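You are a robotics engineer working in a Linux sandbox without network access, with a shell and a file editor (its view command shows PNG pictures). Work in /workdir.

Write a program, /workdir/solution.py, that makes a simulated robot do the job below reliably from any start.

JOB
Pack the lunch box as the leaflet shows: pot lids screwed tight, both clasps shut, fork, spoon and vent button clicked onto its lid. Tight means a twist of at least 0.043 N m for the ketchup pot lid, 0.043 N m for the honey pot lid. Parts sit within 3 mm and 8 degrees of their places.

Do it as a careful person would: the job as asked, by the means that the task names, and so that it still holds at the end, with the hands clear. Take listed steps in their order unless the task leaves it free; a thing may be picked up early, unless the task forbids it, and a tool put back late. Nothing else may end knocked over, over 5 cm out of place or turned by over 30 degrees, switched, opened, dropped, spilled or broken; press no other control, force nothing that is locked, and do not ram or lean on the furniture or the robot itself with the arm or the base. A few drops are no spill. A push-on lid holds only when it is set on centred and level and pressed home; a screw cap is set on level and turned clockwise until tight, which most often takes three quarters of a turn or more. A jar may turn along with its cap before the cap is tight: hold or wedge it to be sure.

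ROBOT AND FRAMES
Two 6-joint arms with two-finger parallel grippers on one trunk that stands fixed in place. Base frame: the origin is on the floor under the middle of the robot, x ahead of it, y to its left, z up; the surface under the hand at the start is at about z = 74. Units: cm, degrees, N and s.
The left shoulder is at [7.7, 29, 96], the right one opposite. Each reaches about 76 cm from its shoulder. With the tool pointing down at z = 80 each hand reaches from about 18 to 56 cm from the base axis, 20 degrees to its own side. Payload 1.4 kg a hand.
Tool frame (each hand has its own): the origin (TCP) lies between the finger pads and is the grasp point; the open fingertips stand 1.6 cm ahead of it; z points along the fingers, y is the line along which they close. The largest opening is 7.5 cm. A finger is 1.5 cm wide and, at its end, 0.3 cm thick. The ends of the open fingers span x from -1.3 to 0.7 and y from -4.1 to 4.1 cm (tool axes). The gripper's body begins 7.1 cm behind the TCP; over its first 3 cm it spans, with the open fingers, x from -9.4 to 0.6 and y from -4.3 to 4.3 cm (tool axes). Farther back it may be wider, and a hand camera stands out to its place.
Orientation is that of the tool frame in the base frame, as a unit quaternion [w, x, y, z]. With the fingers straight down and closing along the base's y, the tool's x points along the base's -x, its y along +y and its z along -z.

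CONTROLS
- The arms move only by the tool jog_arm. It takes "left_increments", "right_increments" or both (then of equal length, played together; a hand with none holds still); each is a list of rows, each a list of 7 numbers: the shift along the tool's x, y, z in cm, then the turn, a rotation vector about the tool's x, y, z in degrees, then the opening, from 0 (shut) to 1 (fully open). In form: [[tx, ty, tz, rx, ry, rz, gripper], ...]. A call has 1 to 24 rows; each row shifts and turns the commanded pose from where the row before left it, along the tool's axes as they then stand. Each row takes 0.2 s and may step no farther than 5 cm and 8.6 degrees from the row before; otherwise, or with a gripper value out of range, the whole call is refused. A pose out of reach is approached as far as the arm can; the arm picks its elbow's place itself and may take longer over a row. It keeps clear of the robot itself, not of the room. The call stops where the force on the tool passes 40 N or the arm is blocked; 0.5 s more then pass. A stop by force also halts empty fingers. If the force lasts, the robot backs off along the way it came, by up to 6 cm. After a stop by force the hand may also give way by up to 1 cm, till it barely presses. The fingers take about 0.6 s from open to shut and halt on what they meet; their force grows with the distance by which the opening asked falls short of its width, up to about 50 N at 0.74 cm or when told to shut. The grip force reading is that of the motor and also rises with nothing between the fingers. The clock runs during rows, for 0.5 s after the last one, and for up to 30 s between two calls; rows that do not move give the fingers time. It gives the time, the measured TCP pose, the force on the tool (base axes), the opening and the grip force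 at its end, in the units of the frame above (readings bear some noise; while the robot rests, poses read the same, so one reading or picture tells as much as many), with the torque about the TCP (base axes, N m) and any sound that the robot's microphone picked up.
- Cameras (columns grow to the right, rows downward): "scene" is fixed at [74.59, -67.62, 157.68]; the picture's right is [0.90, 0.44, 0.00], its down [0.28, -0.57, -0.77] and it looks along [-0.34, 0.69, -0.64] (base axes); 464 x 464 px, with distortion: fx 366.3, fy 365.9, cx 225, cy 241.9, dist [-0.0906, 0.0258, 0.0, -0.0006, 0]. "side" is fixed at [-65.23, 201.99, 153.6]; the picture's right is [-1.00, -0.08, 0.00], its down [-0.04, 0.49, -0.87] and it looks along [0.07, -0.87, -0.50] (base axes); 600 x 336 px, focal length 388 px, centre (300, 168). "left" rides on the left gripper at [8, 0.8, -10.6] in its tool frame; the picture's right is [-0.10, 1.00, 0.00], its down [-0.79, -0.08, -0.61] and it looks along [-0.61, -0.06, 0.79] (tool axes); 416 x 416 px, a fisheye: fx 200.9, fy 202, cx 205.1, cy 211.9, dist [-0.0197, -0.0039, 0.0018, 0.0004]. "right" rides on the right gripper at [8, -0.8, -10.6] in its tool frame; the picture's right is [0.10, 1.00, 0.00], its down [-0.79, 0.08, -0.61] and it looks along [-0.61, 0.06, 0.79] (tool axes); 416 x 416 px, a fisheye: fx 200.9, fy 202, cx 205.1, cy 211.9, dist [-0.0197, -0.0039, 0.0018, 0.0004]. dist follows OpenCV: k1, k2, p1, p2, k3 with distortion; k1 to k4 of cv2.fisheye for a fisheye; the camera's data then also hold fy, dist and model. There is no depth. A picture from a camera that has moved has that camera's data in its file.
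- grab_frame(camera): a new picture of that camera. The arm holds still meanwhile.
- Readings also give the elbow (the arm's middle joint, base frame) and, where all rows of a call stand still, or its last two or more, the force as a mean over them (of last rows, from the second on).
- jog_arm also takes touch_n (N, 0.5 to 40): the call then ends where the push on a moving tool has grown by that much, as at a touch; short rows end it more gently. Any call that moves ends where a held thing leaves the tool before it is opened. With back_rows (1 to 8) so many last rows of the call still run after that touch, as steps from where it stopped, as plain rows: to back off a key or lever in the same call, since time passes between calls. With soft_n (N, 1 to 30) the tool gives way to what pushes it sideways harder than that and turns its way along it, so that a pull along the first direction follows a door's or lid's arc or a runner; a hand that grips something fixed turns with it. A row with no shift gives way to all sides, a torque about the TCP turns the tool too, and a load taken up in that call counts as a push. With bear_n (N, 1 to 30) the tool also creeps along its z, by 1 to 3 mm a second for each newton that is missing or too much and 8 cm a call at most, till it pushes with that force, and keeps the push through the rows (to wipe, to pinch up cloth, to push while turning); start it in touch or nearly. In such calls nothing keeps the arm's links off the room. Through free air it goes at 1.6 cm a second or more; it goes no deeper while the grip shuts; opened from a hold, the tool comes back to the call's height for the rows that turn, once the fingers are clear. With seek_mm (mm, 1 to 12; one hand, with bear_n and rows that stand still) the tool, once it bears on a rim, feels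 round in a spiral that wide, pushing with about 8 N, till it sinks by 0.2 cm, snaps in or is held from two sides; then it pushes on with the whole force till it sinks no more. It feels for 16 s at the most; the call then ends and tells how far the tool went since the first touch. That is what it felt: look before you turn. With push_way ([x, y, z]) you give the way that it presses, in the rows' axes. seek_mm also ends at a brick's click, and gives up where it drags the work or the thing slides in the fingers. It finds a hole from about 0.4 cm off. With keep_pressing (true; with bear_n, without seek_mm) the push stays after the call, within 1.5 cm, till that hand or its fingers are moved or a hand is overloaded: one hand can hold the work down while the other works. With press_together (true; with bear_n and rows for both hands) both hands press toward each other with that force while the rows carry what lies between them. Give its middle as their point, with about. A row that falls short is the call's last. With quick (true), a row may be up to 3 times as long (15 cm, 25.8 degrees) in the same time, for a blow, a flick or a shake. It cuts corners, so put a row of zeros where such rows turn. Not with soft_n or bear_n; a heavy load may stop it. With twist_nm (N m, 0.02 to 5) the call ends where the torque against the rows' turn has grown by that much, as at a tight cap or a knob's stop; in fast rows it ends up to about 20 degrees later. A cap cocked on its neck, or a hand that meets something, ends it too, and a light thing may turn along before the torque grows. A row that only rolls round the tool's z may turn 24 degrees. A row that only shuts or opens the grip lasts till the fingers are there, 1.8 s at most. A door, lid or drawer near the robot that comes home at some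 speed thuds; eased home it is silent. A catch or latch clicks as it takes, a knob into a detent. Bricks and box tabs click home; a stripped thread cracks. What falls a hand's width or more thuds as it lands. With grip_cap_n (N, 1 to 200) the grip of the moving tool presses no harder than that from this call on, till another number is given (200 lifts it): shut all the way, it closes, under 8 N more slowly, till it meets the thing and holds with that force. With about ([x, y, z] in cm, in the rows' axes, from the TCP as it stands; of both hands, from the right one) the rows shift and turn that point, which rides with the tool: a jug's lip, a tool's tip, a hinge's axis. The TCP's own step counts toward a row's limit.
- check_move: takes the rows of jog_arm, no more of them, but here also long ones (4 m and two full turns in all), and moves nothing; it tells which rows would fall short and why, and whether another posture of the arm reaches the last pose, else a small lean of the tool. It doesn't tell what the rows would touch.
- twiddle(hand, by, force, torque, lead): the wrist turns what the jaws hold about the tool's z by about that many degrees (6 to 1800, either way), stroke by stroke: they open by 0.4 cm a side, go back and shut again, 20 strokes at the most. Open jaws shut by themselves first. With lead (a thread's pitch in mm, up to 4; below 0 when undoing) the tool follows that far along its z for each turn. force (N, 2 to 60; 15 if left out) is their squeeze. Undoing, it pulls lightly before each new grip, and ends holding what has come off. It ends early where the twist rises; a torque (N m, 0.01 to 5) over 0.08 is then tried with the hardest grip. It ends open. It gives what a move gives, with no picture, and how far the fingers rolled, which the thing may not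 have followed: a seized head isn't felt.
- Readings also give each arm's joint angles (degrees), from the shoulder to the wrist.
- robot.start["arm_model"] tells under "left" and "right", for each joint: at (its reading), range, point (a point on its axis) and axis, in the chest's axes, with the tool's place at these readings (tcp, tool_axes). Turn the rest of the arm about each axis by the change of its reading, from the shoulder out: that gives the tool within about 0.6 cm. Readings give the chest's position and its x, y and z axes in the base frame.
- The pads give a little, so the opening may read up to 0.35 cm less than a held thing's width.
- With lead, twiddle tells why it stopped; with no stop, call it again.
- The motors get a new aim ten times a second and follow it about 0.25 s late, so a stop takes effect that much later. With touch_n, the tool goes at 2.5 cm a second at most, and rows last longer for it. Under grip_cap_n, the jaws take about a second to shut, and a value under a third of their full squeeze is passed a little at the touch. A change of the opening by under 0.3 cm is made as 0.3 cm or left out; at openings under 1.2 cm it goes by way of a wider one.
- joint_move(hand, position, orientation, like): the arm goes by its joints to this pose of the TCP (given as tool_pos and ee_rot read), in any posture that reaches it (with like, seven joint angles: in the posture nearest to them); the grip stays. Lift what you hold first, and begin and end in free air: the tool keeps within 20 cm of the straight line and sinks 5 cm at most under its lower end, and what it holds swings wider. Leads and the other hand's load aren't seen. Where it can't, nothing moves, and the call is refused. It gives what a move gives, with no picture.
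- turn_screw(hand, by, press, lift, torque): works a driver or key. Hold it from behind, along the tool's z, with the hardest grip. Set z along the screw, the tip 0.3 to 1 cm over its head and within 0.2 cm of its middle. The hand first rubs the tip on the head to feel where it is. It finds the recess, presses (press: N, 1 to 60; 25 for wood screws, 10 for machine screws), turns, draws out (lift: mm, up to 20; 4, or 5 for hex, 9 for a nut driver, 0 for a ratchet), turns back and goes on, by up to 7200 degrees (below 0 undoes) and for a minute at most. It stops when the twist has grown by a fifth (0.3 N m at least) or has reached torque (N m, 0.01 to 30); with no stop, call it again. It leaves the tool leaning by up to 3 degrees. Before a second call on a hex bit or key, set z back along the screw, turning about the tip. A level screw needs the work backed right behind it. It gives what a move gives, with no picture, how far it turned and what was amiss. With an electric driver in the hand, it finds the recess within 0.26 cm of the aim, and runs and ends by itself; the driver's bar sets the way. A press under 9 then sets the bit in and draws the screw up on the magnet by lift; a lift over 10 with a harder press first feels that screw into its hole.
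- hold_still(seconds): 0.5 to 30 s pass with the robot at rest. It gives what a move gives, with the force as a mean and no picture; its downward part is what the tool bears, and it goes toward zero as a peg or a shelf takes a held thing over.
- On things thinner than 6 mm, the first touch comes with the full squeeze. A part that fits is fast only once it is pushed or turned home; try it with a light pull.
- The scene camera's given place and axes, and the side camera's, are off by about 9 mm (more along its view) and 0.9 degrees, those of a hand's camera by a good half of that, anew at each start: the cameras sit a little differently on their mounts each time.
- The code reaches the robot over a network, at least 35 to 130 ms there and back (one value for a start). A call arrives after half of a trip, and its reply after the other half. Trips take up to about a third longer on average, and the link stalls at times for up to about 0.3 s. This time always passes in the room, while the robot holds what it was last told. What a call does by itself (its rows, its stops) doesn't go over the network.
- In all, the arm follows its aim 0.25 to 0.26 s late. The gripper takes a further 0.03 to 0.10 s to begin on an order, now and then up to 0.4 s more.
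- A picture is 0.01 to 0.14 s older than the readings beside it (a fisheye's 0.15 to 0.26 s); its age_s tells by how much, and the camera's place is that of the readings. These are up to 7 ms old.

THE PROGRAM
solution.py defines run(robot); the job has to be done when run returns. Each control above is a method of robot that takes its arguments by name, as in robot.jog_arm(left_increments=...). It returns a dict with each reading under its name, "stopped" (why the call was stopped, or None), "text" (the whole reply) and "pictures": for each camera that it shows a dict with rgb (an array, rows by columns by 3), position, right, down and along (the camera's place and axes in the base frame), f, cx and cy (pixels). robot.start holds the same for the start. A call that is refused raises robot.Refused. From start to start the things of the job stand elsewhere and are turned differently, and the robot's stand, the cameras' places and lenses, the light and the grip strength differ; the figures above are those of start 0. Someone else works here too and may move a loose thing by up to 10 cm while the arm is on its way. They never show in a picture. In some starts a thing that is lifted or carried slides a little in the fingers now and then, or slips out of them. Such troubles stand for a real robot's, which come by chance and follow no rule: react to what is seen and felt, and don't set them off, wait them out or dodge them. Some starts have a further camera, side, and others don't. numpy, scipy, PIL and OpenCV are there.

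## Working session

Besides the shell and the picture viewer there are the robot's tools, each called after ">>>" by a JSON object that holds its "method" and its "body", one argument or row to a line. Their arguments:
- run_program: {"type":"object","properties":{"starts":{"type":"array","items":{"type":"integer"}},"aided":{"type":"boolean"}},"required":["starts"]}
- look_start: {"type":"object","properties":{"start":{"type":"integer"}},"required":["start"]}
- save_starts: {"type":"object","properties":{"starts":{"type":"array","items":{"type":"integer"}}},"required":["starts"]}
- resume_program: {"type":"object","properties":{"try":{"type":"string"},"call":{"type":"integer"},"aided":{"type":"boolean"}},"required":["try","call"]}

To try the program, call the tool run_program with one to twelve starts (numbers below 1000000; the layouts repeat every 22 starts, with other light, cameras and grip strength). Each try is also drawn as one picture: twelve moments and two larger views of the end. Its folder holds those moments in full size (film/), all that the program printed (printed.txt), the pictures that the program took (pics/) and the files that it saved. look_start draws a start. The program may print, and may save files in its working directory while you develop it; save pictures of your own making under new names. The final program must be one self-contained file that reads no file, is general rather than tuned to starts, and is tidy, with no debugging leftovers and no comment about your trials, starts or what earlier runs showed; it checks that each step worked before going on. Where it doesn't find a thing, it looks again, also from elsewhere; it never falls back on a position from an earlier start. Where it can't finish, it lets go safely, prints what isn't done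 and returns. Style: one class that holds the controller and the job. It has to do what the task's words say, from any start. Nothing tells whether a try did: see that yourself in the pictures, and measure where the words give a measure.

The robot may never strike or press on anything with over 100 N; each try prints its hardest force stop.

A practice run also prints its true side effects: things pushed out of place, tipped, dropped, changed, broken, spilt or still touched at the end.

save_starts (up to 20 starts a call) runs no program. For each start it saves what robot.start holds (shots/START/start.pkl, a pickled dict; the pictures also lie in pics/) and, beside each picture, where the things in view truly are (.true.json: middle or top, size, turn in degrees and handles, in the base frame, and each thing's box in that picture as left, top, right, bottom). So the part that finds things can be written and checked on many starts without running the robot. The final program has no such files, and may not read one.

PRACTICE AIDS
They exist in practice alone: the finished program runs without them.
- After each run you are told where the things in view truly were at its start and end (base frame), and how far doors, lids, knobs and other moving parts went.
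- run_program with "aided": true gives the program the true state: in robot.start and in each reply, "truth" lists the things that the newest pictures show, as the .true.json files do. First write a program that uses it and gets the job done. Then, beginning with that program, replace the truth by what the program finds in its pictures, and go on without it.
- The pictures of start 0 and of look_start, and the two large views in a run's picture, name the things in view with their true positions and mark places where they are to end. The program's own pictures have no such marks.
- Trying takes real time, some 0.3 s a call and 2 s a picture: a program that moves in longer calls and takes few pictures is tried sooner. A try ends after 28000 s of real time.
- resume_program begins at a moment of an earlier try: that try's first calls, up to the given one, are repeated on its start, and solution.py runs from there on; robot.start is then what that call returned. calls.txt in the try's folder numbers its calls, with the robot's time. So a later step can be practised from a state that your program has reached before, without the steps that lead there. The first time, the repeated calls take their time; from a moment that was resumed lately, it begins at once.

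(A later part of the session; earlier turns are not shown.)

```bash
cd /workdir && cat src/c_parts.py src/e_see.py src/f_views.py
```

```text
# ---------------------------------------------------------------- the gripper

CAMERA_AT = np.array([8.0, 0.8, -10.6])
MOUNT_SPREAD = np.array([0.4, 0.4, 0.5, 0.3, 0.3, 0.3])
POSE_NOISE = np.array([0.04, 0.04, 0.04, 0.12, 0.12, 0.12])
WIDEST, TIP = 7.5, 1.6
FINGER_TIP = [(0.65, 0, TIP), (0.65, 0.27, TIP), (-0.38, 0, TIP), (-0.38, 0.15, TIP)]
FINGER_KINK = [(0.65, 0, -1.04), (0.65, 0.72, -1.04), (-1.2, 0, 0.93), (-1.2, 0.15, 0.93)]
FINGER_ROOT = [(0.65, 0.28, -5), (0.65, 2.34, -5), (-6.35, 0.28, -5), (-6.35, 0.5, -5)]
FINGER_BASE = [(x, y, z) for x in (0.9, -8) for y in (0.2, 3.1) for z in (-4.7, -7)]
PALM = solid(slab((10.4, 9.4, 10), (-4.2, 0, -11.3)), alike="dark")


def nominal_mount(hand):
    """The hand camera's pose in the tool frame, as built."""
    s = SIDE[hand]
    return pose(CAMERA_AT * (1, s, 1), rot((90 + 5.6 * s) * Z) @ rot(-37.75 * X))


@lru_cache(maxsize=200)
def gripper(width):
    parts = ((FINGER_TIP + FINGER_KINK, "dark"), (FINGER_KINK + FINGER_ROOT, "dark"), (FINGER_BASE, None))
    return [solid((np.array(points) + (0, width / 2 + 0.01, 0)) * (1, s, 1), colour, "dark")
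            for s in (1, -1) for points, colour in parts] + [PALM]


@lru_cache(maxsize=200)
def gripper_points(width):
    """Points on the fingers' backs, the hand's body and its camera."""
    z = np.linspace(TIP, -5, 15)
    thickness, back = np.interp(z, (-5, -1.04, TIP), (2.34, 0.72, 0.27)), np.interp(z, (-5, 0.93, TIP), (-7.2, -1.2, -0.38))
    finger = np.concatenate([np.c_[x, side * thickness, z] for side, count in ((1, 5), (0, 2))
                             for x in np.linspace(back, 0.65, count)] + [np.array(FINGER_BASE) * (1, 0.8, 1)])
    finger += (0, width / 2, 0)
    body = [(x, y, -7.1) for x in np.linspace(-9.4, 0.6, 5) for y in np.linspace(-4.5, 4.5, 5)]
    camera = [(x, y, z) for x, z in ((6, -10), (8, -9.3), (10.8, -10.2)) for y in (-2.5, 0, 2.5)]
    return np.concatenate([finger, finger * (1, -1, 1), body, camera])


def pinching(point, axes):
    """The tool pose whose fingertips close on a point, the lowest of them level with it."""
    low = (np.array(FINGER_TIP + FINGER_KINK) @ axes.T)[:, 2].min()
    middle = axes @ (-0.1, 0, 1.1)
    return pose(np.subtract(point, (*middle[:2], low)), axes)


# ---------------------------------------------------------------- the lunch box and its parts
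# Each part's origin lies under its middle and its x runs lengthwise; the box's x points to the rings.

TABLE, MAT, MAT_SIZE = 74.0, 74.8, np.array([73.6, 34.1])
FLOOR = 0.4
HINGE, CLASP_OPEN, CLASP_SHUT = np.array([12.15, 0, 3.94]), -6.0, 90.0
LID_TOP = 1.1


def block(colour, size, corner=0.0, edge=0.0, at=(0, 0, 0), alike=None):
    return solid(slab(size, np.add(at, size[2] / 2 * Z), corner, edge), colour, alike)


def disc(colour, radius, height, edge, at=(0, 0, 0), alike=None, stretch=1.0):
    rim = [(radius - edge * (1 - np.cos(a)), edge * (1 - np.sin(a))) for a in np.radians([0, 45, 90])]
    return solid(lathe(rim + [(r, height - z) for r, z in rim], at, stretch), colour, alike)


def pot(colour, alike=None):
    return [disc(colour, 2.02, 2.75, 0.1, alike=alike), disc(colour, 1.85, 0.9, 0.1, 2.47 * Z, alike)]


def cup(colour):
    return [solid(lathe([(2.19, 0), (2.82, 2.56), (2.8, 2.6)]), colour)]


def fork_head(start, end, half, thickness, at):
    neck = [(x, s * y, z) for x, y in ((start, 0.48), (3.2, half), (3.4, half))
            for s in (1, -1) for z in (0, thickness)]
    return [solid(np.add(neck, at), "orange")] + [
        block("orange", (end - 3.2, 0.42, thickness), at=np.add(at, (end / 2 + 1.6, k * (half - 0.21), 0)))
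        for k in (-1, 0, 1)]


def clasp_frame(end, angle):
    """The frame of the clasp at one end of the box (1 or -1), raised by this angle."""
    return pose(turn=(90 - 90 * end) * Z) @ pose(HINGE, -angle * Y)


@lru_cache(maxsize=200)
def clasp(end, angle):
    return [solid(carry(clasp_frame(end, angle), slab(size, at)), "orange")
            for size, at in (((2.97, 5.92, 0.32), (1.4, 0, 0)), ((0.32, 5.92, 1.16), (2.73, 0, 0.42)))]


def prism(size, corner=0.0, at=(0, 0), wall=None):
    """An upright obstacle; with a wall's thickness it is hollow."""
    return Record(size=np.array(size), corner=corner, at=np.array([*at, 0]), wall=wall)


def kind(size, period, bodies, width, tips, squeeze, alongs=(0,), prisms=None):
    """A kind of part.  It looks the same after a turn by `period` (0 if round).  It is held over `width`
    at one of the places `alongs`, with the fingertips `tips` above its foot and a force of `squeeze`."""
    corner = size[0] / 2 if period == 0 else min(size[1] / 2, 0.6)
    return Record(size=np.array(size), corner=corner, period=period, bodies=bodies, colour=bodies[0].colour,
                  width=width, tips=tips, squeeze=squeeze, alongs=alongs, prisms=prisms or [prism(size, corner)])


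ROBOT_FRONT = 16.8  # of the beam that carries the arms
ROBOT_BODY = block(None, (30, 82, 6), at=(ROBOT_FRONT - 15, 0, 80.2))
BOX_SHELL = solid(np.r_[slab((23.5, 14.97, 1), 5.1 * Z, 0.87, 0.08), slab((23.19, 14.66, 2), Z, 0.87, 0.33)], "teal")
BOX_LUGS = [block(None, (0.9, 8.2, 1.0), at=(12.1 * end, 0, 3.45)) for end in (1, -1)]
BOX_WALLS = [block(None, size, at=np.multiply(at, side)) for side in (1, -1)
             for size, at in (((23.3, 0.3, 5.6), (0, 7.33, 0)), ((0.3, 14.8, 5.6), (11.6, 0, 0)))]
LID_BODIES = [
    block("green", (23.7, 15.2, 0.06), 1.0, at=(LID_TOP - 0.06) * Z),
    block("teal", (7.95, 1.31, 2.1), 0.3, 0.3, 0.75 * Z),
    disc("teal", 0.385, 0.72, 0.03, (-8.03, 0, LID_TOP)),
    disc("purple", 1.365, 0.02, 0.005, (3.62, -4.425, LID_TOP), stretch=1.525),
    *fork_head(1.4, 5.85, 1.1, 0.02, (0, 4.425, LID_TOP)),
    *[block("teal", (0.76, 0.3, 0.58), 0.06, 0.06, (x, y + side, LID_TOP))
      for x in (-4.71, 0.71) for y in (-4.425, 4.425) for side in (-0.873, 0.873)]]
LID_PLATE = block("green", (23.7, 15.2, 0.6), 1.0, at=(LID_TOP - 0.6) * Z)
BUTTON_BODIES = [solid(lathe([(1.08, 1.12), (1.04, 1.25), (0.92, 1.32)]), "white"),
                 solid(lathe([(1.04, 0), (1.06, 1.2)]), "white", "shade")]
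TOMATO = solid(lathe([(1.47 * np.sin(a), 1.39 * (1 - np.cos(a))) for a in np.radians(np.arange(7.5, 180, 15))]), "red")

BOX_PRISMS = [prism((23.2, 14.67, 5.6), 0.72, wall=0.3), prism((23, 14.5, FLOOR)),
              *[prism((3.4, 8.2, 4.8), at=(13.45 * end, 0)) for end in (1, -1)],
              *[prism((1.15, 0.6, 4.7), at=(x, y)) for x in (-3.9, 3.9) for y in (-6.9, 6.9)]]
LID_PRISMS = [prism((23.7, 15.2, LID_TOP), 1.0), prism((7.95, 1.31, 2.85)), prism((0.8, 0.8, 1.8), 0.4, (-8.03, 0)),
              *[prism((0.76, 2.05, 1.7), at=(x, y)) for x in (-4.71, 0.71) for y in (-4.425, 4.425)]]
CUP_PRISMS = [prism((5.2, 5.2, 2.6), 2.6, wall=0.42)]
CUP_TAPER = 13.5

KINDS = {
    "box": kind((29.5, 15.0, 5.6), 360, [BOX_SHELL], 0.7, 3.2, 30, (0, -7.8, 7.8), BOX_PRISMS),
    "rack": kind((10.4, 6.6, 1.7), 180, [block(None, (10.2, 6.2, 1.6))], 0, 0, 0),
    "divider": kind((14.2, 0.4, 4.5), 180, [block("green", (14.2, 0.4, 4.5))], 0.4, 2.4, 30, (0, -2, 2)),
    "ice pack": kind((12.5, 4.2, 1.4), 180, [block("blue", (12.5, 4.15, 1.42), 0.5, 0.45)], 4.2, 0.6, 20,
                     (0, -1.5, 1.5, -3.5, 3.5)),
    "bread": kind((9.7, 3.5, 1.65), 180, [block("yellow", (9.6, 3.48, 1.65), 0.7, 0.3)], 3.5, 0.3, 3.5),
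    "purple cup": kind((5.6, 5.6, 2.6), 0, cup("purple"), 0.6, 1.1, 4, prisms=CUP_PRISMS),
    "pink cup": kind((5.6, 5.6, 2.6), 0, cup("pink"), 0.6, 1.1, 4, prisms=CUP_PRISMS),
    "cheese": kind((3.4, 3.4, 2.0), 0, [disc("cream", 1.68, 2.0, 0.42, alike="yellow")], 3.35, 1.2, 3.5),
    "tomato": kind((3.0, 3.0, 2.8), 0, [TOMATO], 2.9, 1.2, 3.5),
    "honey pot": kind((4.1, 4.1, 3.4), 0, pot("amber", "yellow"), 4.05, 1.6, 15),
    "ketchup pot": kind((4.1, 4.1, 3.4), 0, pot("red"), 4.05, 1.6, 15),
    "honey pot lid": kind((4.3, 4.3, 1.2), 0, [disc("yellow", 2.14, 1.2, 0.08)], 4.3, 0.45, 20),
    "ketchup pot lid": kind((4.3, 4.3, 1.2), 0, [disc("red", 2.14, 1.2, 0.08)], 4.3, 0.45, 20),
    "box lid": kind((23.7, 15.2, 2.85), 360, LID_BODIES, 1.3, 1.45, 45, (0, -2, 2), LID_PRISMS),
    "vent button": kind((2.2, 2.2, 1.3), 0, BUTTON_BODIES, 2.1, 0.3, 30),
    "spoon": kind((11.4, 2.6, 1.1), 360, [block("purple", (7.35, 1.2, 1.12), 0.25, 0.25, -2.02 * X),
                                          disc("purple", 1.31, 0.28, 0.03, (3.64, 0, 0.03), stretch=1.56)],
                  1.2, 0.25, 35, (-2.05,)),
    "fork": kind((11.4, 2.1, 1.1), 360, [block("orange", (7.35, 1.22, 1.12), 0.25, 0.25, -2.02 * X),
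                                         *fork_head(1.45, 5.65, 1.04, 0.25, 0.03 * Z)], 1.2, 0.25, 35, (-2.05,))}


@lru_cache(maxsize=None)
def squashed(name):
    """The shapes that a kind may take between the fingers."""
    shares = {"bread": (1, 0.93, 0.86, 0.79), "cup": (1, 0.92, 0.84, 0.76, 0.68)}.get(name.split()[-1], ())
    return [[solid(body.points * (1, share, 1), body.colour) for body in KINDS[name].bodies]
            for share in shares] or [KINDS[name].bodies]


def step(name, at, way, turn=0, drop=0.0, care=1.0, on=None):
    """A step of the leaflet: a part's place in the box, the way it is put there, how far over the place
    the fingers have to let go, and the part that it is centred on."""
    return Record(name=name, place=pose(at, turn * Z), way=way, drop=drop, care=care, on=on)


LID_FOOT = 5.15
STEPS = [step("divider", (-3.9, 0, FLOOR), "slot", 90, care=2),
         step("divider", (3.9, 0, FLOOR), "slot", 90, care=2),
         step("ice pack", (-7.8, 0, FLOOR), "lay", 90, drop=0.5),
         step("bread", (-7.8, 0, FLOOR + 1.42), "lay", 90),
         step("bread", (-7.8, 0, FLOOR + 3.04), "lay", 90),
         step("purple cup", (0, -3.6, FLOOR), "lay"),
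         step("pink cup", (0, 3.6, FLOOR), "lay"),
         step("cheese", (0, -3.6, FLOOR + 0.4), "lay", drop=0.9, on="purple cup"),
         step("tomato", (0, 3.6, FLOOR + 0.4), "lay", drop=0.3, on="pink cup"),
         step("honey pot", (7.8, -3.6, FLOOR), "seat", care=1.5),
         step("ketchup pot", (7.8, 3.6, FLOOR), "seat", care=1.5),
         step("honey pot lid", (7.8, -3.6, FLOOR + 2.5), "screw", care=2, on="honey pot"),
         step("ketchup pot lid", (7.8, 3.6, FLOOR + 2.5), "screw", care=2, on="ketchup pot"),
         step("box lid", (0, 0, LID_FOOT), "cover", care=2),
         step("vent button", (-8.03, 0, LID_FOOT + LID_TOP), "click", care=2),
         step("spoon", (0.05, -4.425, LID_FOOT + LID_TOP), "click", care=2),
         step("fork", (0.05, 4.425, LID_FOOT + LID_TOP), "click", care=2)]
TURN_STEP, HOVER, THREAD = 15, 5.0, 0.3
DITHER = 0.09 * np.array([(0, 0, 0), (0, 0, 0), (1, 1, 0), (-1, -1, 0), (1, -1, 0), (-1, 1, 0)])
PARKING, HANDING_OVER, HOPELESS = 2.5, 3.5, 100  # what one more move, or a part left out, costs in planning


@lru_cache(maxsize=None)
def holds(name):
    """The ways to hold a kind: grips (tool poses in the part's frame) with their awkwardness, the turns
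    that leave the part looking the same, and the tool pose for each grip under each turn.
    Grips that are not square to the part serve only to fetch it nearer."""
    part = KINDS[name]
    frames = [(pose((along, 0, 0), flip * Z), abs(along - part.alongs[0]) / 2)
              for along in part.alongs for flip in ((0, 180) if part.period == 360 else (0,))]
    if name.endswith("cup"):
        frames = [(pose((0, side * 1.93, 0), -side * CUP_TAPER * X), 0) for side in (1, -1)]
    if name == "box":
        frames = [(moved(T, side * 7.33 * Y), cost) for T, cost in frames for side in (1, -1)]
    middle = pose((part.tips + 0.3) * Z)
    slants = [(roll, skew) for skew in ((0, 30, -30) if part.period and part.size[0] < 13 else (0,))
              for roll in ((0,) if name in ("box", "divider") else (0, 13, -13))]
    grips, costs, skews, square = zip(*[
        (T @ middle @ pose(turn=skew * Z) @ pose(turn=roll * X) @ inv(middle)
         @ pinching(part.tips * Z, tool_axes(0, pitch)),
         cost + (pitch / (20 if pitch > 0 else 12)) ** 2 + abs(roll) / 4 + abs(skew) / 4, skew, roll == skew == 0)
        for roll, skew in slants for T, cost in frames
        for pitch in range(21 if skew else 0 if roll else -21, 36, 7)])
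    turns = np.array([pose(turn=angle * Z) for angle in range(0, 360, part.period or TURN_STEP)])
    tools = turns @ np.array(grips)[:, None]
    spans = part.width / np.cos(np.radians(skews)) + 1.5 * np.abs(np.tan(np.radians(skews)))
    hands = np.array([gripper_points(round(span + 0.2, 1)) for span in spans])
    return Record(grips=grips, costs=np.array(costs), skews=skews, spans=spans, square=np.array(square),
                  turns=turns, tools=tools, points=carry_all(tools, hands[:, None]).astype(np.float32))


def own_body(view):
    """What the robot itself hides in a view."""
    return [(body, view.tool) for body in gripper(round(view.width, 1))] + [(ROBOT_BODY, np.eye(4))]


def footprint(name):
    """Points that, each widened by the kind's corner, cover its footprint."""
    half = KINDS[name].size[:2] / 2 - KINDS[name].corner
    return np.array([(x, y, 0) for x in np.linspace(-half[0], half[0], int(half[0] + 1.9))
                     for y in np.linspace(-half[1], half[1], int(half[1] + 1.9))])


def carry_all(poses, points):
    return points @ np.swapaxes(poses[..., :3, :3], -1, -2) + poses[..., None, :3, 3]


def rounded_distance(points, size, corner):
    """How far points lie outside a rounded rectangle about the origin; below zero inside it."""
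    beyond = np.abs(points[..., :2]) - np.asarray(size)[:2] / 2 + corner
    return norm(np.maximum(beyond, 0)) + np.minimum(beyond.max(-1), 0) - corner


def beside(name, points):
    """How far points in a part's own frame lie beside its footprint."""
    if name == "mat":
        return rounded_distance(points, MAT_SIZE, 1.0)
    return rounded_distance(points, KINDS[name].size, KINDS[name].corner)


@lru_cache(maxsize=None)
def sole(name):
    """Points of the face that a kind stands on."""
    grid = np.mgrid[-12:12.1:0.25, -8:8.1:0.25, :1].reshape(3, -1).T
    inside = -beside(name, grid) - {"purple cup": 0.6, "pink cup": 0.6, "tomato": 1.2}.get(name, 0.1)
    return grid[(inside >= 0) & (inside < 0.3) | (inside >= 0) & (grid % 1 == 0).all(1)]


def candidates(name, votes, angles, count):
    """The places and headings at which a map best shows a footprint with nothing around it."""
    half = int(norm((MAT_SIZE if name == "mat" else KINDS[name].size)[:2]) / 2 / MAP_CELL) + 7
    grid = (np.indices((2 * half + 1,) * 2).transpose(1, 2, 0) - half) * MAP_CELL
    best, turned, out = np.zeros(MAP_SHAPE, np.float32), np.zeros(MAP_SHAPE), []
    for angle in angles:
        away = beside(name, grid @ rot(angle * Z)[:2, :2])
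        inside, band = (away < 0) & (away > -2), (away > 0.2) & (away < 1.4)
        score = cv2.filter2D(votes, -1, np.float32(inside / inside.sum() - band / band.sum()))
        turned[score > best], best = angle, np.maximum(best, score)
    while len(out) < count and best.max() > 0.12:
        cell = np.unravel_index(np.argmax(best), MAP_SHAPE)
        out.append(pose((*cell_places(cell), MAT), turned[cell] * Z))
        cv2.circle(best, tuple(map(int, cell[::-1])), 10, 0, -1)
    return out


def overlaps(part, name, T):
    """Whether a thing of this kind at T would lie where the part does."""
    return min(beside(part.name, (inv(part.T) @ T)[:3, 3]), beside(name, (inv(T) @ part.T)[:3, 3])) < 0.5


def spacing(name, poses, things):
    """How far a kind's footprint stays from all the things, at one or many poses."""
    points = carry_all(poses, footprint(name))
    return np.min([beside(other, carry(inv(T), points)).min(-1) for other, T in things], 0) - KINDS[name].corner
    # ------------------------------------------------------------ seeing

    def look(self, arm):
        picture = self.robot.grab_frame(camera=arm.hand)["pictures"][arm.hand]
        view = make_view(picture, np.eye(4), arm.gains)
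        view.held = arm.held and (arm.held.name, arm.held.in_hand)
        view.arm, view.q, view.way, view.width = arm, arm.q.copy(), arm.way.copy(), arm.width
        return self.placed(view)

    def placed(self, view):
        """Gives a view its camera's pose, by the present calibration."""
        view.tool = true_tool(view.arm.hand, view.q, view.way, self.errors(view.arm))
        view.T = view.tool @ view.arm.mount
        view.blockers = own_body(view)
        if view.held:
            view.blockers += [(body, view.tool @ view.held[1]) for body in KINDS[view.held[0]].bodies]
        return view

    def fit_mount(self, arm, views):
        """Finds how the camera sits on the hand from where it sees the fingers."""
        built = nominal_mount(arm.hand)
        lever = shifted_origin(-built[:3, 3])
        sights = [(Record(**{**vars(view), "T": built, "blockers": []}), gripper(round(view.width, 1)))
                  for view in views]
        found = fit(sights, np.eye(4), lever @ np.diag(MOUNT_SPREAD ** 2) @ lever.T, (16, 10, 6, 4, 3, 2, 2))
        arm.mount = inv(found.T) @ built
        return found

    def box_doubt(self, view):
        """How the unknowns shift the box in a view, and how far off it may therefore be seen."""
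        lever = shifted_origin(self.box.T[:3, 3] - view.tool[:3, 3])
        slope = np.zeros((6, len(self.doubt)))
        slope[:, view.arm.slots] = -lever @ error_slopes(view.arm.hand, view.q, view.way)
        slope[:, -6:] = np.eye(6)
        return slope, slope @ self.doubt @ slope.T + lever @ np.diag(POSE_NOISE ** 2) @ lever.T

    def learn(self, view, found):
        """Lets a fit of the box improve both the arm's calibration and the box's pose."""
        slope, spread = self.box_doubt(view)
        gain = self.doubt @ slope.T @ np.linalg.inv(spread)
        step = gain @ gap(found.T, self.box.T)
        self.doubt -= gain @ (spread - found.cov) @ gain.T
        self.state += step[:-6]
        self.box.T = nudged(self.box.T, step[-6:])
    def over(self, arm, point, turn=0.0, pitch=0.0):
        """Tool axes above a point, turned and pitched from the way the arm reaches out to it."""
        return tool_axes(np.degrees(np.arctan2(point[1] - 30 * SIDE[arm.hand], point[0] - 6)) + turn, pitch)

    def within_reach(self, arm, T, elbow=26):
        """T, drawn back toward the shoulder as far as the arm needs."""
        inward = unit(np.r_[(6, 30 * SIDE[arm.hand]) - T[:2, 3], 0])
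        for back in np.arange(0, 40, 1.0):
            q = self.joints(arm, moved(T, back * inward), 2)
            if q is not None and q[2] > elbow:
                return moved(T, back * inward)
        raise RuntimeError("a place is out of reach")

    def vantage(self, arm, point, distance, turn=0.0, pitch=10.0):
        """A tool pose from which the camera sees the point clear of the fingers."""
        axes = self.over(arm, point, turn, pitch)
        return self.within_reach(arm, pose(point - axes @ (CAMERA_AT + distance * unit(Z - 0.25 * X)), axes), 45)

    def home(self, arm):
        return pose((25, 38 * SIDE[arm.hand], 99), tool_axes(0, 0))

    def retire(self, arm):
        if not arm.home:
            self.travel(arm, self.home(arm))
            arm.home = True

    def use(self, arm):
        """Clears the table of the other arm."""
        self.retire(self.arms[arm is self.arms[0]])
        arm.home = False
```

```bash
cd /workdir && cat src/g_survey.py src/h_find.py src/i_plan.py
```

```text
    # ------------------------------------------------------------ the first survey

    def balance(self, arm, views):
        """Takes the camera's colour cast out of its pictures, and finds its mount."""
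        mean = np.mean([view.picture["rgb"][view.valid].mean(0) for view in views], 0)
        arm.gains = np.array([0.98, 1.0, 0.885]) * mean[1] / mean
        for view in views:
            vars(view).update(vars(make_view(view.picture, view.T, arm.gains)))
        self.fit_mount(arm, views)
        for view in views:
            self.placed(view)

    def spot_box(self, views):
        """The box's rough pose, up to a half turn; None if it does not show."""
        teal = mapper(views, MAT + 3)(lambda view: tint(view, "teal")) > 0.5
        patch = largest_patch(cv2.morphologyEx(np.uint8(teal), cv2.MORPH_OPEN, np.ones((9, 9))))
        return pose((*patch[0], MAT), patch[1] * Z) if patch and patch[2] > 18 and patch[3] > 10 else None

    def loosen_box(self, shift=3.0, turn=6.0):
        """Forgets exactly where the box stands."""
        self.doubt[-6:] = self.doubt[:, -6:] = 0
        self.doubt[-6:, -6:] = np.diag([shift, shift, 0.02, 0.05, 0.05, turn]) ** 2

    def sight_box(self, view):
        """Fits the box in a view and learns from it; gives its pose as seen from there, or None."""
        spread = self.box_doubt(self.placed(view))[1]
        view.blockers += [(body, self.where(lid)) for lid in self.named("box lid") for body in [LID_PLATE]
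                          if lid.packed is not None and not self.lid_on]
        sights, start = [(view, self.box_bodies() + self.lid_on)], self.box.T
        unsure = np.sqrt(np.diag(spread)[:2])
        if norm(unsure) > 1.5:
            shares = np.linspace(-1, 1, 3 if unsure.max() < 7 else 7)
            trials = [fit(sights, moved(start, (i * unsure[0], j * unsure[1], 0)), spread, (24, 16, 10, 6, 3), start)
                      for i in shares for j in shares]
            start = max(trials, key=lambda found: found.support * found.count).T
        reaches = (16, 12, 8, 6, 4, 3, 2, 2) if norm(unsure) > 0.5 else (5, 3, 2, 2)
        found = fit(sights, start, spread, reaches, self.box.T)
        view.support = found.support, found.count
        if found.support < (0.6 if norm(unsure) > 0.5 else 0.42) or found.count < 40:
            hidden = norm(unsure) < 0.5 and found.count <= 90 * found.support
            return self.box.T if hidden else None
        from_tool = inv(view.tool) @ found.T
        self.learn(view, found)
        return self.placed(view).tool @ from_tool

    def box_bodies(self):
        return [BOX_SHELL] + BOX_LUGS + clasp(1, self.clasps[1]) + clasp(-1, self.clasps[-1])

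    def calibrate(self, views):
        """Learns the arms' errors from views of the box, the nearest first."""
        views = sorted(views, key=lambda view: norm(view.T[:3, 3] - self.box.T[:3, 3]))
        for shift in (4.0, 1.0):
            self.doubt = np.diag(np.r_[ERRORS_SPREAD.ravel(), ERRORS_SPREAD.ravel(), np.ones(6)] ** 2)
            self.loosen_box(shift)
            missed = [view for view in views if self.sight_box(view) is None]
            missed = [view for view in missed if self.sight_box(view) is None]
        for view in views:
            self.placed(view)
        return len(missed) < len(views) / 3

    def overview(self, arm):
        """Pictures of the table from high over the arm's side of it."""
        side, views = SIDE[arm.hand], []
        for x, y, turn, pitch in ((34, 40, -10, 0), (51, 43, -15, 14), (54, 28, 0, 18), (47, 10, 0, 14), (35, 10, 10, 0)):
            place = (x, y * side, 97)
            self.glide(arm, self.within_reach(arm, pose(place, self.over(arm, place, turn * side, pitch)), 45))
            views.append(self.look(arm))
        return views

    def circle_box(self, arm):
        """Pictures of the box from postures as different as may be."""
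        views = []
        for distance, turn, pitch in ((25, -45, 20), (21, 10, 24), (28, 60, 8), (23, -5, 2)):
            T = self.vantage(arm, self.box.T[:3, 3] + 3 * Z, distance, turn * SIDE[arm.hand], pitch)
            self.glide(arm, self.within_reach(arm, moved(T, max(86 - T[2, 3], 0) * Z), 45))
            views.append(self.look(arm))
        return views

    def sweep_mat(self, arm):
        """Pictures of the arm's half of the mat from nearer by, from other places each time."""
        views, side = [], SIDE[arm.hand]
        shift = (0, 5, -5)[self.sweeps // 2 % 3]
        self.sweeps += 1
        for along, ahead in ((37, 9), (21, 9), (5, 9), (5, -9), (21, -9), (37, -9)):
            point = self.mat[:3, 3] + rot((heading(self.mat) - 90) * Z) @ (ahead, side * (along + shift), 1)
            T = self.vantage(arm, point, 22, 4 * shift * side, 4 + 0.7 * max(point[0] - 38, 0))
            T = moved(T, (max(ROBOT_FRONT + 6 - T[0, 3], 0), 0, max(87 - T[2, 3], 0)))
            self.glide(arm, self.within_reach(arm, T, 45))
            views.append(self.look(arm))
        self.glide(arm, self.home(arm))
        return views

    def survey(self):
        """Calibrates both arms and finds the mat, the box and the parts."""
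        self.send(*[self.route(arm, [self.home(arm)], 4.5) for arm in self.arms])
        wide, near, spots = [], [], []
        for arm in self.arms[::-1]:
            views = self.overview(arm)
            self.balance(arm, views)
            wide += views
            self.box.T = self.spot_box(views)
            if self.box.T is None:
                raise LookupError("the box is not to be seen")
            spots.append(self.box.T[:3, 3])
            near += self.circle_box(arm)
            self.glide(arm, self.home(arm))
        self.box.T = pose(np.mean(spots, 0), self.box.T[:3, :3])
        if not self.calibrate(wide + near):
            raise LookupError("the pictures of the box do not agree")
        self.find_mat(wide + near)
        if self.ring_end(wide + near) < 0:
            self.box.T = self.box.T @ pose(turn=180 * Z)
        near.clear()
        names = [step.name for step in STEPS]
        parts = self.search(names, wide + self.sweep_mat(self.arms[0]) + self.sweep_mat(self.arms[1]))
        for part in parts:
            names.remove(part.name)
        if names:
            raise LookupError("not to be seen: " + ", ".join(names))
        first, second = (part.T for part in parts if part.name == "divider")
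        self.parts = parts + [Record(name="rack", packed=None, step=None,
                                     T=pose((*(first + second)[:2, 3] / 2, MAT), heading(first) * Z))]

    def look_again(self):
        """Finds the box and the loose parts anew, after something has moved."""
        views = []
        for arm in self.arms:
            views += self.overview(arm) + self.sweep_mat(arm)
        for view in sorted(views, key=lambda view: norm(view.T[:3, 3] - self.box.T[:3, 3]))[3::-1]:
            self.seen_box(view)
        loose = [part for part in self.loose() if part.name != "rack"]
        for found in self.search([part.name for part in loose], views):
            part = min((part for part in loose if part.name == found.name), key=lambda part: norm(gap(part.T, found.T)[:2]))
            self.note("again", part.name, gap(found.T, part.T), found.rating)
            part.T, loose = found.T, [other for other in loose if other is not part]
        for part in loose:
            self.note("missing", part.name, part.T[:3, 3])
            local = inv(self.box.T) @ part.T
            if part.step and beside("box", local[:3, 3]) < 0:
                part.packed = pose((*local[:2, 3], part.step.place[2, 3]), heading(local) * Z)

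    def named(self, name):
        return [part for part in self.parts if part.name == name]

    def loose(self):
        return [part for part in self.parts if part.packed is None]
    # ------------------------------------------------------------ finding the parts

    def find_mat(self, views):
        def beige(view):
            red, green, blue = channels(view)
            warmth = (red - blue) / (green + 1)
            return np.where((np.abs(warmth - 0.08) < 0.24) & (red > 0.85 * green), ramp(warmth, 0.0, 0.15), 0.5)
        found = candidates("mat", mapper(views, MAT)(beige), np.arange(78, 102, 0.5), 1)
        if not found:
            raise RuntimeError("the mat is not to be seen")
        self.mat = found[0]

    def off_mat(self, points):
        return beside("mat", carry(inv(self.mat), points))

    def ring_end(self, views):
        """Above zero if the rings lie toward the box's x, below zero if they lie the other way."""
        angles = np.radians(np.arange(0, 360, 10))
        circle = np.c_[np.cos(angles), np.sin(angles), 0 * angles]
        total = 0.0
        for view in views:
            eye = view.T[:3, 3]
            walls = [(body, self.box.T) for body in BOX_WALLS] + view.blockers
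            for end in (1, -1):
                rings = carry(self.box.T, [np.concatenate([circle * radius + (7.8 * end, side, 0.6) for side in (3.6, -3.6)])
                                           for radius in np.arange(1.7, 2.9, 0.1)])
                pixels = project(view, rings)
                free = np.min([entry(body, T, eye, unit(rings[6] - eye)) for body, T in walls], 0) > norm(rings[6] - eye)
                shade = np.log(sample(channels(view)[1], pixels) + 5)
                ridge = np.minimum(np.abs(np.diff(shade, 2, 0)).sum(0), 0.6)[free & in_picture(view, pixels[6])]
                total += end * ridge.mean() if len(ridge) > 20 else 0
        return total

    def rests(self, name, T):
        """The poses in which a part may lie at T, flat or leaning on the mat's edge, and how unsure each is."""
        level = pose((*T[:2, 3], 0), heading(T) * Z)
        if name == "divider":
            return [(moved(level, (MAT + 0.5) * Z), np.array([1, 1, 0.15, 0.5, 0.5, 8]))]
        points, planes = carry(level, sole(name)), []
        outside = self.off_mat(points)
        rows = np.c_[np.ones(len(points)), (points - level[:3, 3])[:, :2]]
        for edge in (0, 0.8, -0.8):
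            ground = np.where(outside < edge, MAT, TABLE)
            plane = ground[0] * X if np.ptp(ground) == 0 else linprog(X, -rows, -ground, bounds=(None, None)).x
            if all(norm((plane - other) * (1, 8, 8)) > 0.5 for other in planes):
                planes.append(plane)
        return [(pose((*T[:2, 3], z), rot(np.degrees([dy, -dx, 0])) @ level[:3, :3]),
                 np.array([1, 1, 0.2, 5, 5, 8] if np.hypot(dx, dy) > 0.01 else [1, 1, 0.1, 0.5, 0.5, 8]))
                for z, dx, dy in planes if np.hypot(dx, dy) < 0.7] or [(moved(level, MAT * Z), np.array([1, 1, 0.4, 5, 5, 8]))]

    def fit_lying(self, name, T, views, reaches):
        """Fits a part that lies near T, in whichever way of resting suits the pictures best."""
        sights = [(view, KINDS[name].bodies) for view in views]
        prior, spread = self.rests(name, T)[0]
        T = fit(sights, T, spread + (0, 0, 0.1, 0, 0, 0), reaches, prior).T
        found = max((fit(sights, prior, spread, (5, 3, 2, 2), bloom=BLOOM) for prior, spread in self.rests(name, T)), key=rating)
        found.T[2, 3] += max(TABLE - carry(found.T, sole(name))[:, 2].min(), 0)
        return found

    def showing(self, views, point, count):
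        """The nearest views in which nothing known hides the point."""
        def shows(view):
            way = point - view.T[:3, 3]
            return in_picture(view, project(view, point[None]))[0] and all(
                entry(body, T, view.T[:3, 3], unit(way)[None])[0] > norm(way) for body, T in view.blockers)
        return sorted(filter(shows, views), key=lambda view: norm(point - view.T[:3, 3]))[:count]

    def examine(self, name, T, views):
        """Fits a kind near T in several views, and rates how much it looks the part."""
        bodies = KINDS[name].bodies
        views = self.showing(views, carry(T, KINDS[name].size[2] * 0.7 * Z), 6)
        if len(views) < 2:
            return Record(name=name, T=T, rating=0.0, packed=None, step=None)
        T = self.fit_lying(name, T, views, (10, 7, 5, 3)).T
        ratings = [rating(fit([(view, bodies)], T, (0.12, 0.12, 0.05, 0.5, 0.5, 0.5), (3, 2))) for view in views]
        afloat = max(min(abs(T[2, 3] - prior[2, 3]) for prior, _ in self.rests(name, T)) - 0.2, 0)
        return Record(name=name, T=T, rating=np.mean(ratings) / (1 + (afloat / 0.7) ** 2), packed=None, step=None)

    def search(self, names, views):
        """Finds one part for each name, outside the box; the missing are left out."""
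        level, found = None, []
        for view in views:
            self.placed(view).blockers.append((BOX_SHELL, self.box.T))
        for name in sorted(set(names), key=lambda name: KINDS[name].size[2]):
            part = KINDS[name]
            if level != round(0.7 * part.size[2]):
                level = round(0.7 * part.size[2])
                average = mapper(views, MAT + level)
            votes = average(lambda view: tint(view, part.colour))
            angles = range(0, 180 if part.period else 1, 5)
            for T in candidates(name, votes, angles, 1 + 3 * names.count(name)):
                if self.off_mat(T[:3, 3]) < 16 and not overlaps(self.box, name, T):
                    found += [self.examine(name, self.rests(name, T)[0][0] @ pose(turn=turn * Z), views)
                              for turn in ((0, 180) if part.period == 360 else (0,))]
        self.found = found
        spots = []
        for part in sorted(found, key=lambda part: -part.rating):
            spot = next((spot for spot in spots if overlaps(next(iter(spot.values())), part.name, part.T)), None)
            if spot is None:
                spots.append({part.name: part})
            else:
                spot.setdefault(part.name, part)
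        ratings = np.array([[spot[name].rating if name in spot else 0 for spot in spots] for name in names])
        return [spots[k][names[i]] for i, k in zip(*linear_sum_assignment(-ratings)) if ratings[i, k] > 0.25]
    # ------------------------------------------------------------ planning

    def where(self, part):
        return part.T if part.packed is None else self.box.T @ part.packed

    def things(self, *but):
        """The names and poses of all known things, but for the given ones."""
        return [(part.name, self.where(part)) for part in (self.box, *self.parts)
                if not any(part is other for other in but)]

    def room(self, name, T, things):
        """For each hold of a part at T, how far the hand stays beside all that is as high as it is."""
        points = carry(T, holds(name).points)
        ahead, across, height = points[..., 0], np.abs(points[..., 1]), points[..., 2]
        robot = (ahead < 17.3) & (across < 42) & (height < 85) | (np.hypot(ahead - 6, across - 30) < 7)
        room = np.where(robot, -1.0, 1.5)
        low = height < MAT + 8.2
        points, least = points[low], room[low]
        depth = np.where(self.off_mat(points) < 0.2, MAT, TABLE) - points[:, 2]
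        least[depth > -0.05] = 0.15
        least[(depth > 0.6) | (points[:, 2] < TABLE)] = -1
        for other, place in things:
            if beside(other, carry(inv(place), T[:3, 3])) < 14 + KINDS[name].size[0] / 3:
                local = carry(inv(place), points)
                for item in KINDS[other].prisms:
                    under = local[:, 2] < item.size[2] + 0.1
                    away = rounded_distance(local[under] - item.at, item.size, item.corner)
                    least[under] = np.minimum(least[under], np.abs(away) - item.wall / 2 if item.wall else away)
        room[low] = least
        return room.min(-1)

    def effort(self, name, poses, room=1.5, grips=slice(None)):
        """How awkward each hold of a part at one or many poses is for each arm; infinite if it cannot be.

        The axes of the result are those of the poses, then arm, grip and turn.
        """
        tools, costs = poses[..., None, None, :, :] @ holds(name).tools[grips], []
        for arm in self.arms:
            low, high = (rough_joints(arm.hand, tools + np.outer((0, 0, lift, 0), (0, 0, 0, 1)), self.errors(arm))
                         for lift in (0, HOVER))
            cost = (np.maximum(62 - high[..., 2], 0) / 20) ** 2 + (np.maximum(np.abs(low[..., 5]) - 70, 0) / 40) ** 2 \
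                + (low[..., 5] / 200) ** 2 + 0.25 / (np.maximum(room, 0) + 0.05) - 0.16 + holds(name).costs[grips, None] / 2
            costs.append(np.where(allowed(low, 4) & allowed(high, 4) & (np.asarray(room) > 0.1), cost, np.inf))
        return np.stack(costs, -3)

    def seating(self, step, boxes, room):
        """The effort of putting a step's part in its place, for one or many poses of the box."""
        square = holds(step.name).square
        effort = np.full((*boxes.shape[:-2], 2, *room.shape), np.inf)
        effort[..., square, :] = step.care * self.effort(step.name, boxes @ moved(step.place, step.drop * Z),
                                                         room[square], square)
        if step.way == "screw":  # the hand needs play to turn it clockwise
            return np.max([np.roll(effort, k, -1) for k in range(4)], 0)
        return effort

    def seat_room(self, step):
        packed = [(other.name, self.box.T @ other.place) for other in STEPS[:[id(s) for s in STEPS].index(id(step))]
                  if not (step.way == "screw" and other.name == step.on)]
        return self.room(step.name, self.box.T @ moved(step.place, step.drop * Z), [("box", self.box.T)] + packed)

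    def plan(self, part, putting):
        """The easiest way for one arm to take a part and put it down, given the effort of the latter."""
        room = self.room(part.name, self.where(part), self.things(part))
        taking = self.effort(part.name, self.where(part), room)
        costs = taking.min(-1) + putting.min(-1)
        arm, grip = np.unravel_index(np.argmin(costs), costs.shape)
        take, put = np.argmin(taking[arm, grip]), np.argmin(putting[arm, grip])
        return Record(cost=costs[arm, grip], arm=self.arms[arm], side=arm, grip=grip, take=take, put=put, room=room[grip, take])

    def spot(self, part, step, box, keep_clear=(), patience=np.inf):
        """A free place on the mat where a part can be set down and from which it can go into the box.

        The latter counts for no more than `patience`.
        """
        name, kind = part.name, KINDS[part.name]
        things = self.things(part) + list(keep_clear)
        taking = self.effort(name, self.where(part), self.room(name, self.where(part), self.things(part))).min(-1)
        seating = self.seating(step, box, self.seat_room(step)).min(-1)
        poses = np.array([pose(turn=turn * Z) for turn in range(0, kind.period or 1, 30)])
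        places = np.array([pose((x, y, 0)) for x in np.arange(-35, 36, 1.25) for y in np.arange(-15, 16, 1.25)])
        poses = (self.mat @ places[:, None] @ poses).reshape(-1, 4, 4)
        base = footprint(name) * (0.65 if kind.size[0] > 11 else 1)
        poses = poses[self.off_mat(carry_all(poses, base)).max(-1) < -0.8 - min(kind.corner, 1.5)]
        space = np.minimum(spacing(name, poses, things), 4)
        poses, crowding = poses[space > 0.9], 3 / space[space > 0.9] ** 2
        best = Record(cost=np.inf)
        if not len(poses):
            return best

        def cost(effort, grips=slice(None)):
            there, onward = ((end[:, grips] + effort.min(-1)).min((-2, -1)) for end in (taking, seating))
            return there + np.minimum(onward, patience)
        few = np.unique([np.argsort(end)[:, :4] for end in (taking, seating)])
        costs = crowding + np.concatenate([cost(self.effort(name, batch, grips=few), few)
                                           for batch in np.array_split(poses, len(poses) // 200 + 1)])
        for k in np.argsort(costs)[:25]:
            if costs[k] < best.cost - 0.2:
                effort = self.effort(name, poses[k], self.room(name, poses[k], things))
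                if cost(effort) + crowding[k] < best.cost:
                    best = Record(cost=cost(effort) + crowding[k], T=poses[k], effort=effort)
        return best

    def choose(self, step):
        """The part for a step, the place it has to go by if one hand cannot do it all, and the effort."""
        seating = self.seating(step, self.box.T, self.seat_room(step))
        part = min((part for part in self.named(step.name) if part.step is None or part.step is step),
                   key=lambda part: (part.step is None, self.plan(part, seating).cost))
        cost = self.plan(part, seating).cost
        if cost > 2 * seating.min() + 3:
            spot = self.spot(part, step, self.box.T)
            if spot.cost + 2 < cost:
                return part, spot, spot.cost + HANDING_OVER
        return part, None, cost

    def parking(self, goal):
        """Yields each part that is in the box's way, the long ones first, with a place for it."""
        for part in sorted(self.loose(), key=lambda part: -KINDS[part.name].size[0]):
            if self.in_the_way(part, goal[None])[0]:
                step = next(step for step in STEPS if step.name == part.name)
                yield part, self.spot(part, step, goal, self.sweep(goal), 8)

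    def rehearse(self, goal):
        """The effort of the whole job with the box at this place, by going through it in thought."""
        box, parts = self.box, self.parts
        self.box, self.parts = Record(**vars(box)), [Record(**vars(part)) for part in parts]
        total = 0.0
        for part, spot in self.parking(goal):
            total += min(spot.cost, HOPELESS) + PARKING
            part.T = getattr(spot, "T", part.T)
        self.box.T = goal
        for step in self.steps:
            part, _, cost = self.choose(step)
            total += min(cost, HOPELESS)
            part.step, part.packed = step, step.place
        self.box, self.parts = box, parts
        return total

    def sweep(self, goal):
        return [("box", between(self.box.T, goal, part)) for part in np.linspace(0, 1, 6)]

    def in_the_way(self, part, goals):
        """Whether a part is in the box's way to each of the goals."""
        shares = np.linspace(0, 1, 5)[:, None, None, None]
        poses = shares * goals + (1 - shares) * self.box.T
        space = spacing("box", poses, [(part.name, part.T)])
        return (space.min(0) < np.minimum(space[0] - 0.3, 1.0)) | (space[-1] < np.minimum(space[0] - 0.3, 1.8))

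    def workplace(self):
        """Where the box is best packed: in easy reach, with few parts to be moved aside or handed over."""
        square = 90 * np.sign(heading(self.box.T))
        goals = np.array([pose((x, y, MAT), (square + turn) * Z) for x in np.arange(40, 53, 1.5)
                          for y in np.arange(-12, 13, 2) for turn in (-24, -12, 0, 12, 24)])
        goals = goals[self.off_mat(carry_all(goals, footprint("box") * (0.8, 1, 1))).max(-1) < -1.2]
        for part in self.loose():
            if part.name in ("rack", "divider"):
                goals = goals[~self.in_the_way(part, goals)]
        goals = np.concatenate([goals, [self.box.T]])
        costs = sum(PARKING * (3 if part.name == "box lid" else 1) * self.in_the_way(part, goals) for part in self.loose())
        taking = self.effort("box", self.box.T, self.room("box", self.box.T, self.things(self.box))).min(-1)
        costs = costs + np.r_[(taking + self.effort("box", goals[:-1]).min(-1)).min((1, 2)) / 2 + PARKING, 0]
        waiting = [part for part in self.parts if part.packed is None or part.step is self.steps[0]]
        for step in self.steps:
            part = waiting.pop([part.name for part in waiting].index(step.name))
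            taking = self.effort(part.name, self.where(part), self.room(part.name, self.where(part), self.things(part))).min(-1)
            room = self.seat_room(step)
            seating = np.concatenate([self.seating(step, batch, room).min(-1) for batch in np.array_split(goals, 6)])
            handed = min(taking.min(), 20) + seating.min((1, 2)) + HANDING_OVER * (3 if part.name == "box lid" else 1)
            costs = costs + np.minimum(np.minimum((taking + seating).min((1, 2)), handed), HOPELESS)
        trials = []
        while len(trials) < 10 and costs.min() < min([np.inf] + [total - 12 for total, _ in trials]):
            goal = goals[np.argmin(costs)]
            trials.append((self.rehearse(goal), goal))
            self.note("workplace", goal[:2, 3], heading(goal), costs.min(), trials[-1][0])
            costs[norm((goals - goal)[:, :2, 3]) + 14 * norm((goals - goal)[:, :2, 0]) < 4] = np.inf
        return min(trials, key=lambda trial: trial[0])[1]
```

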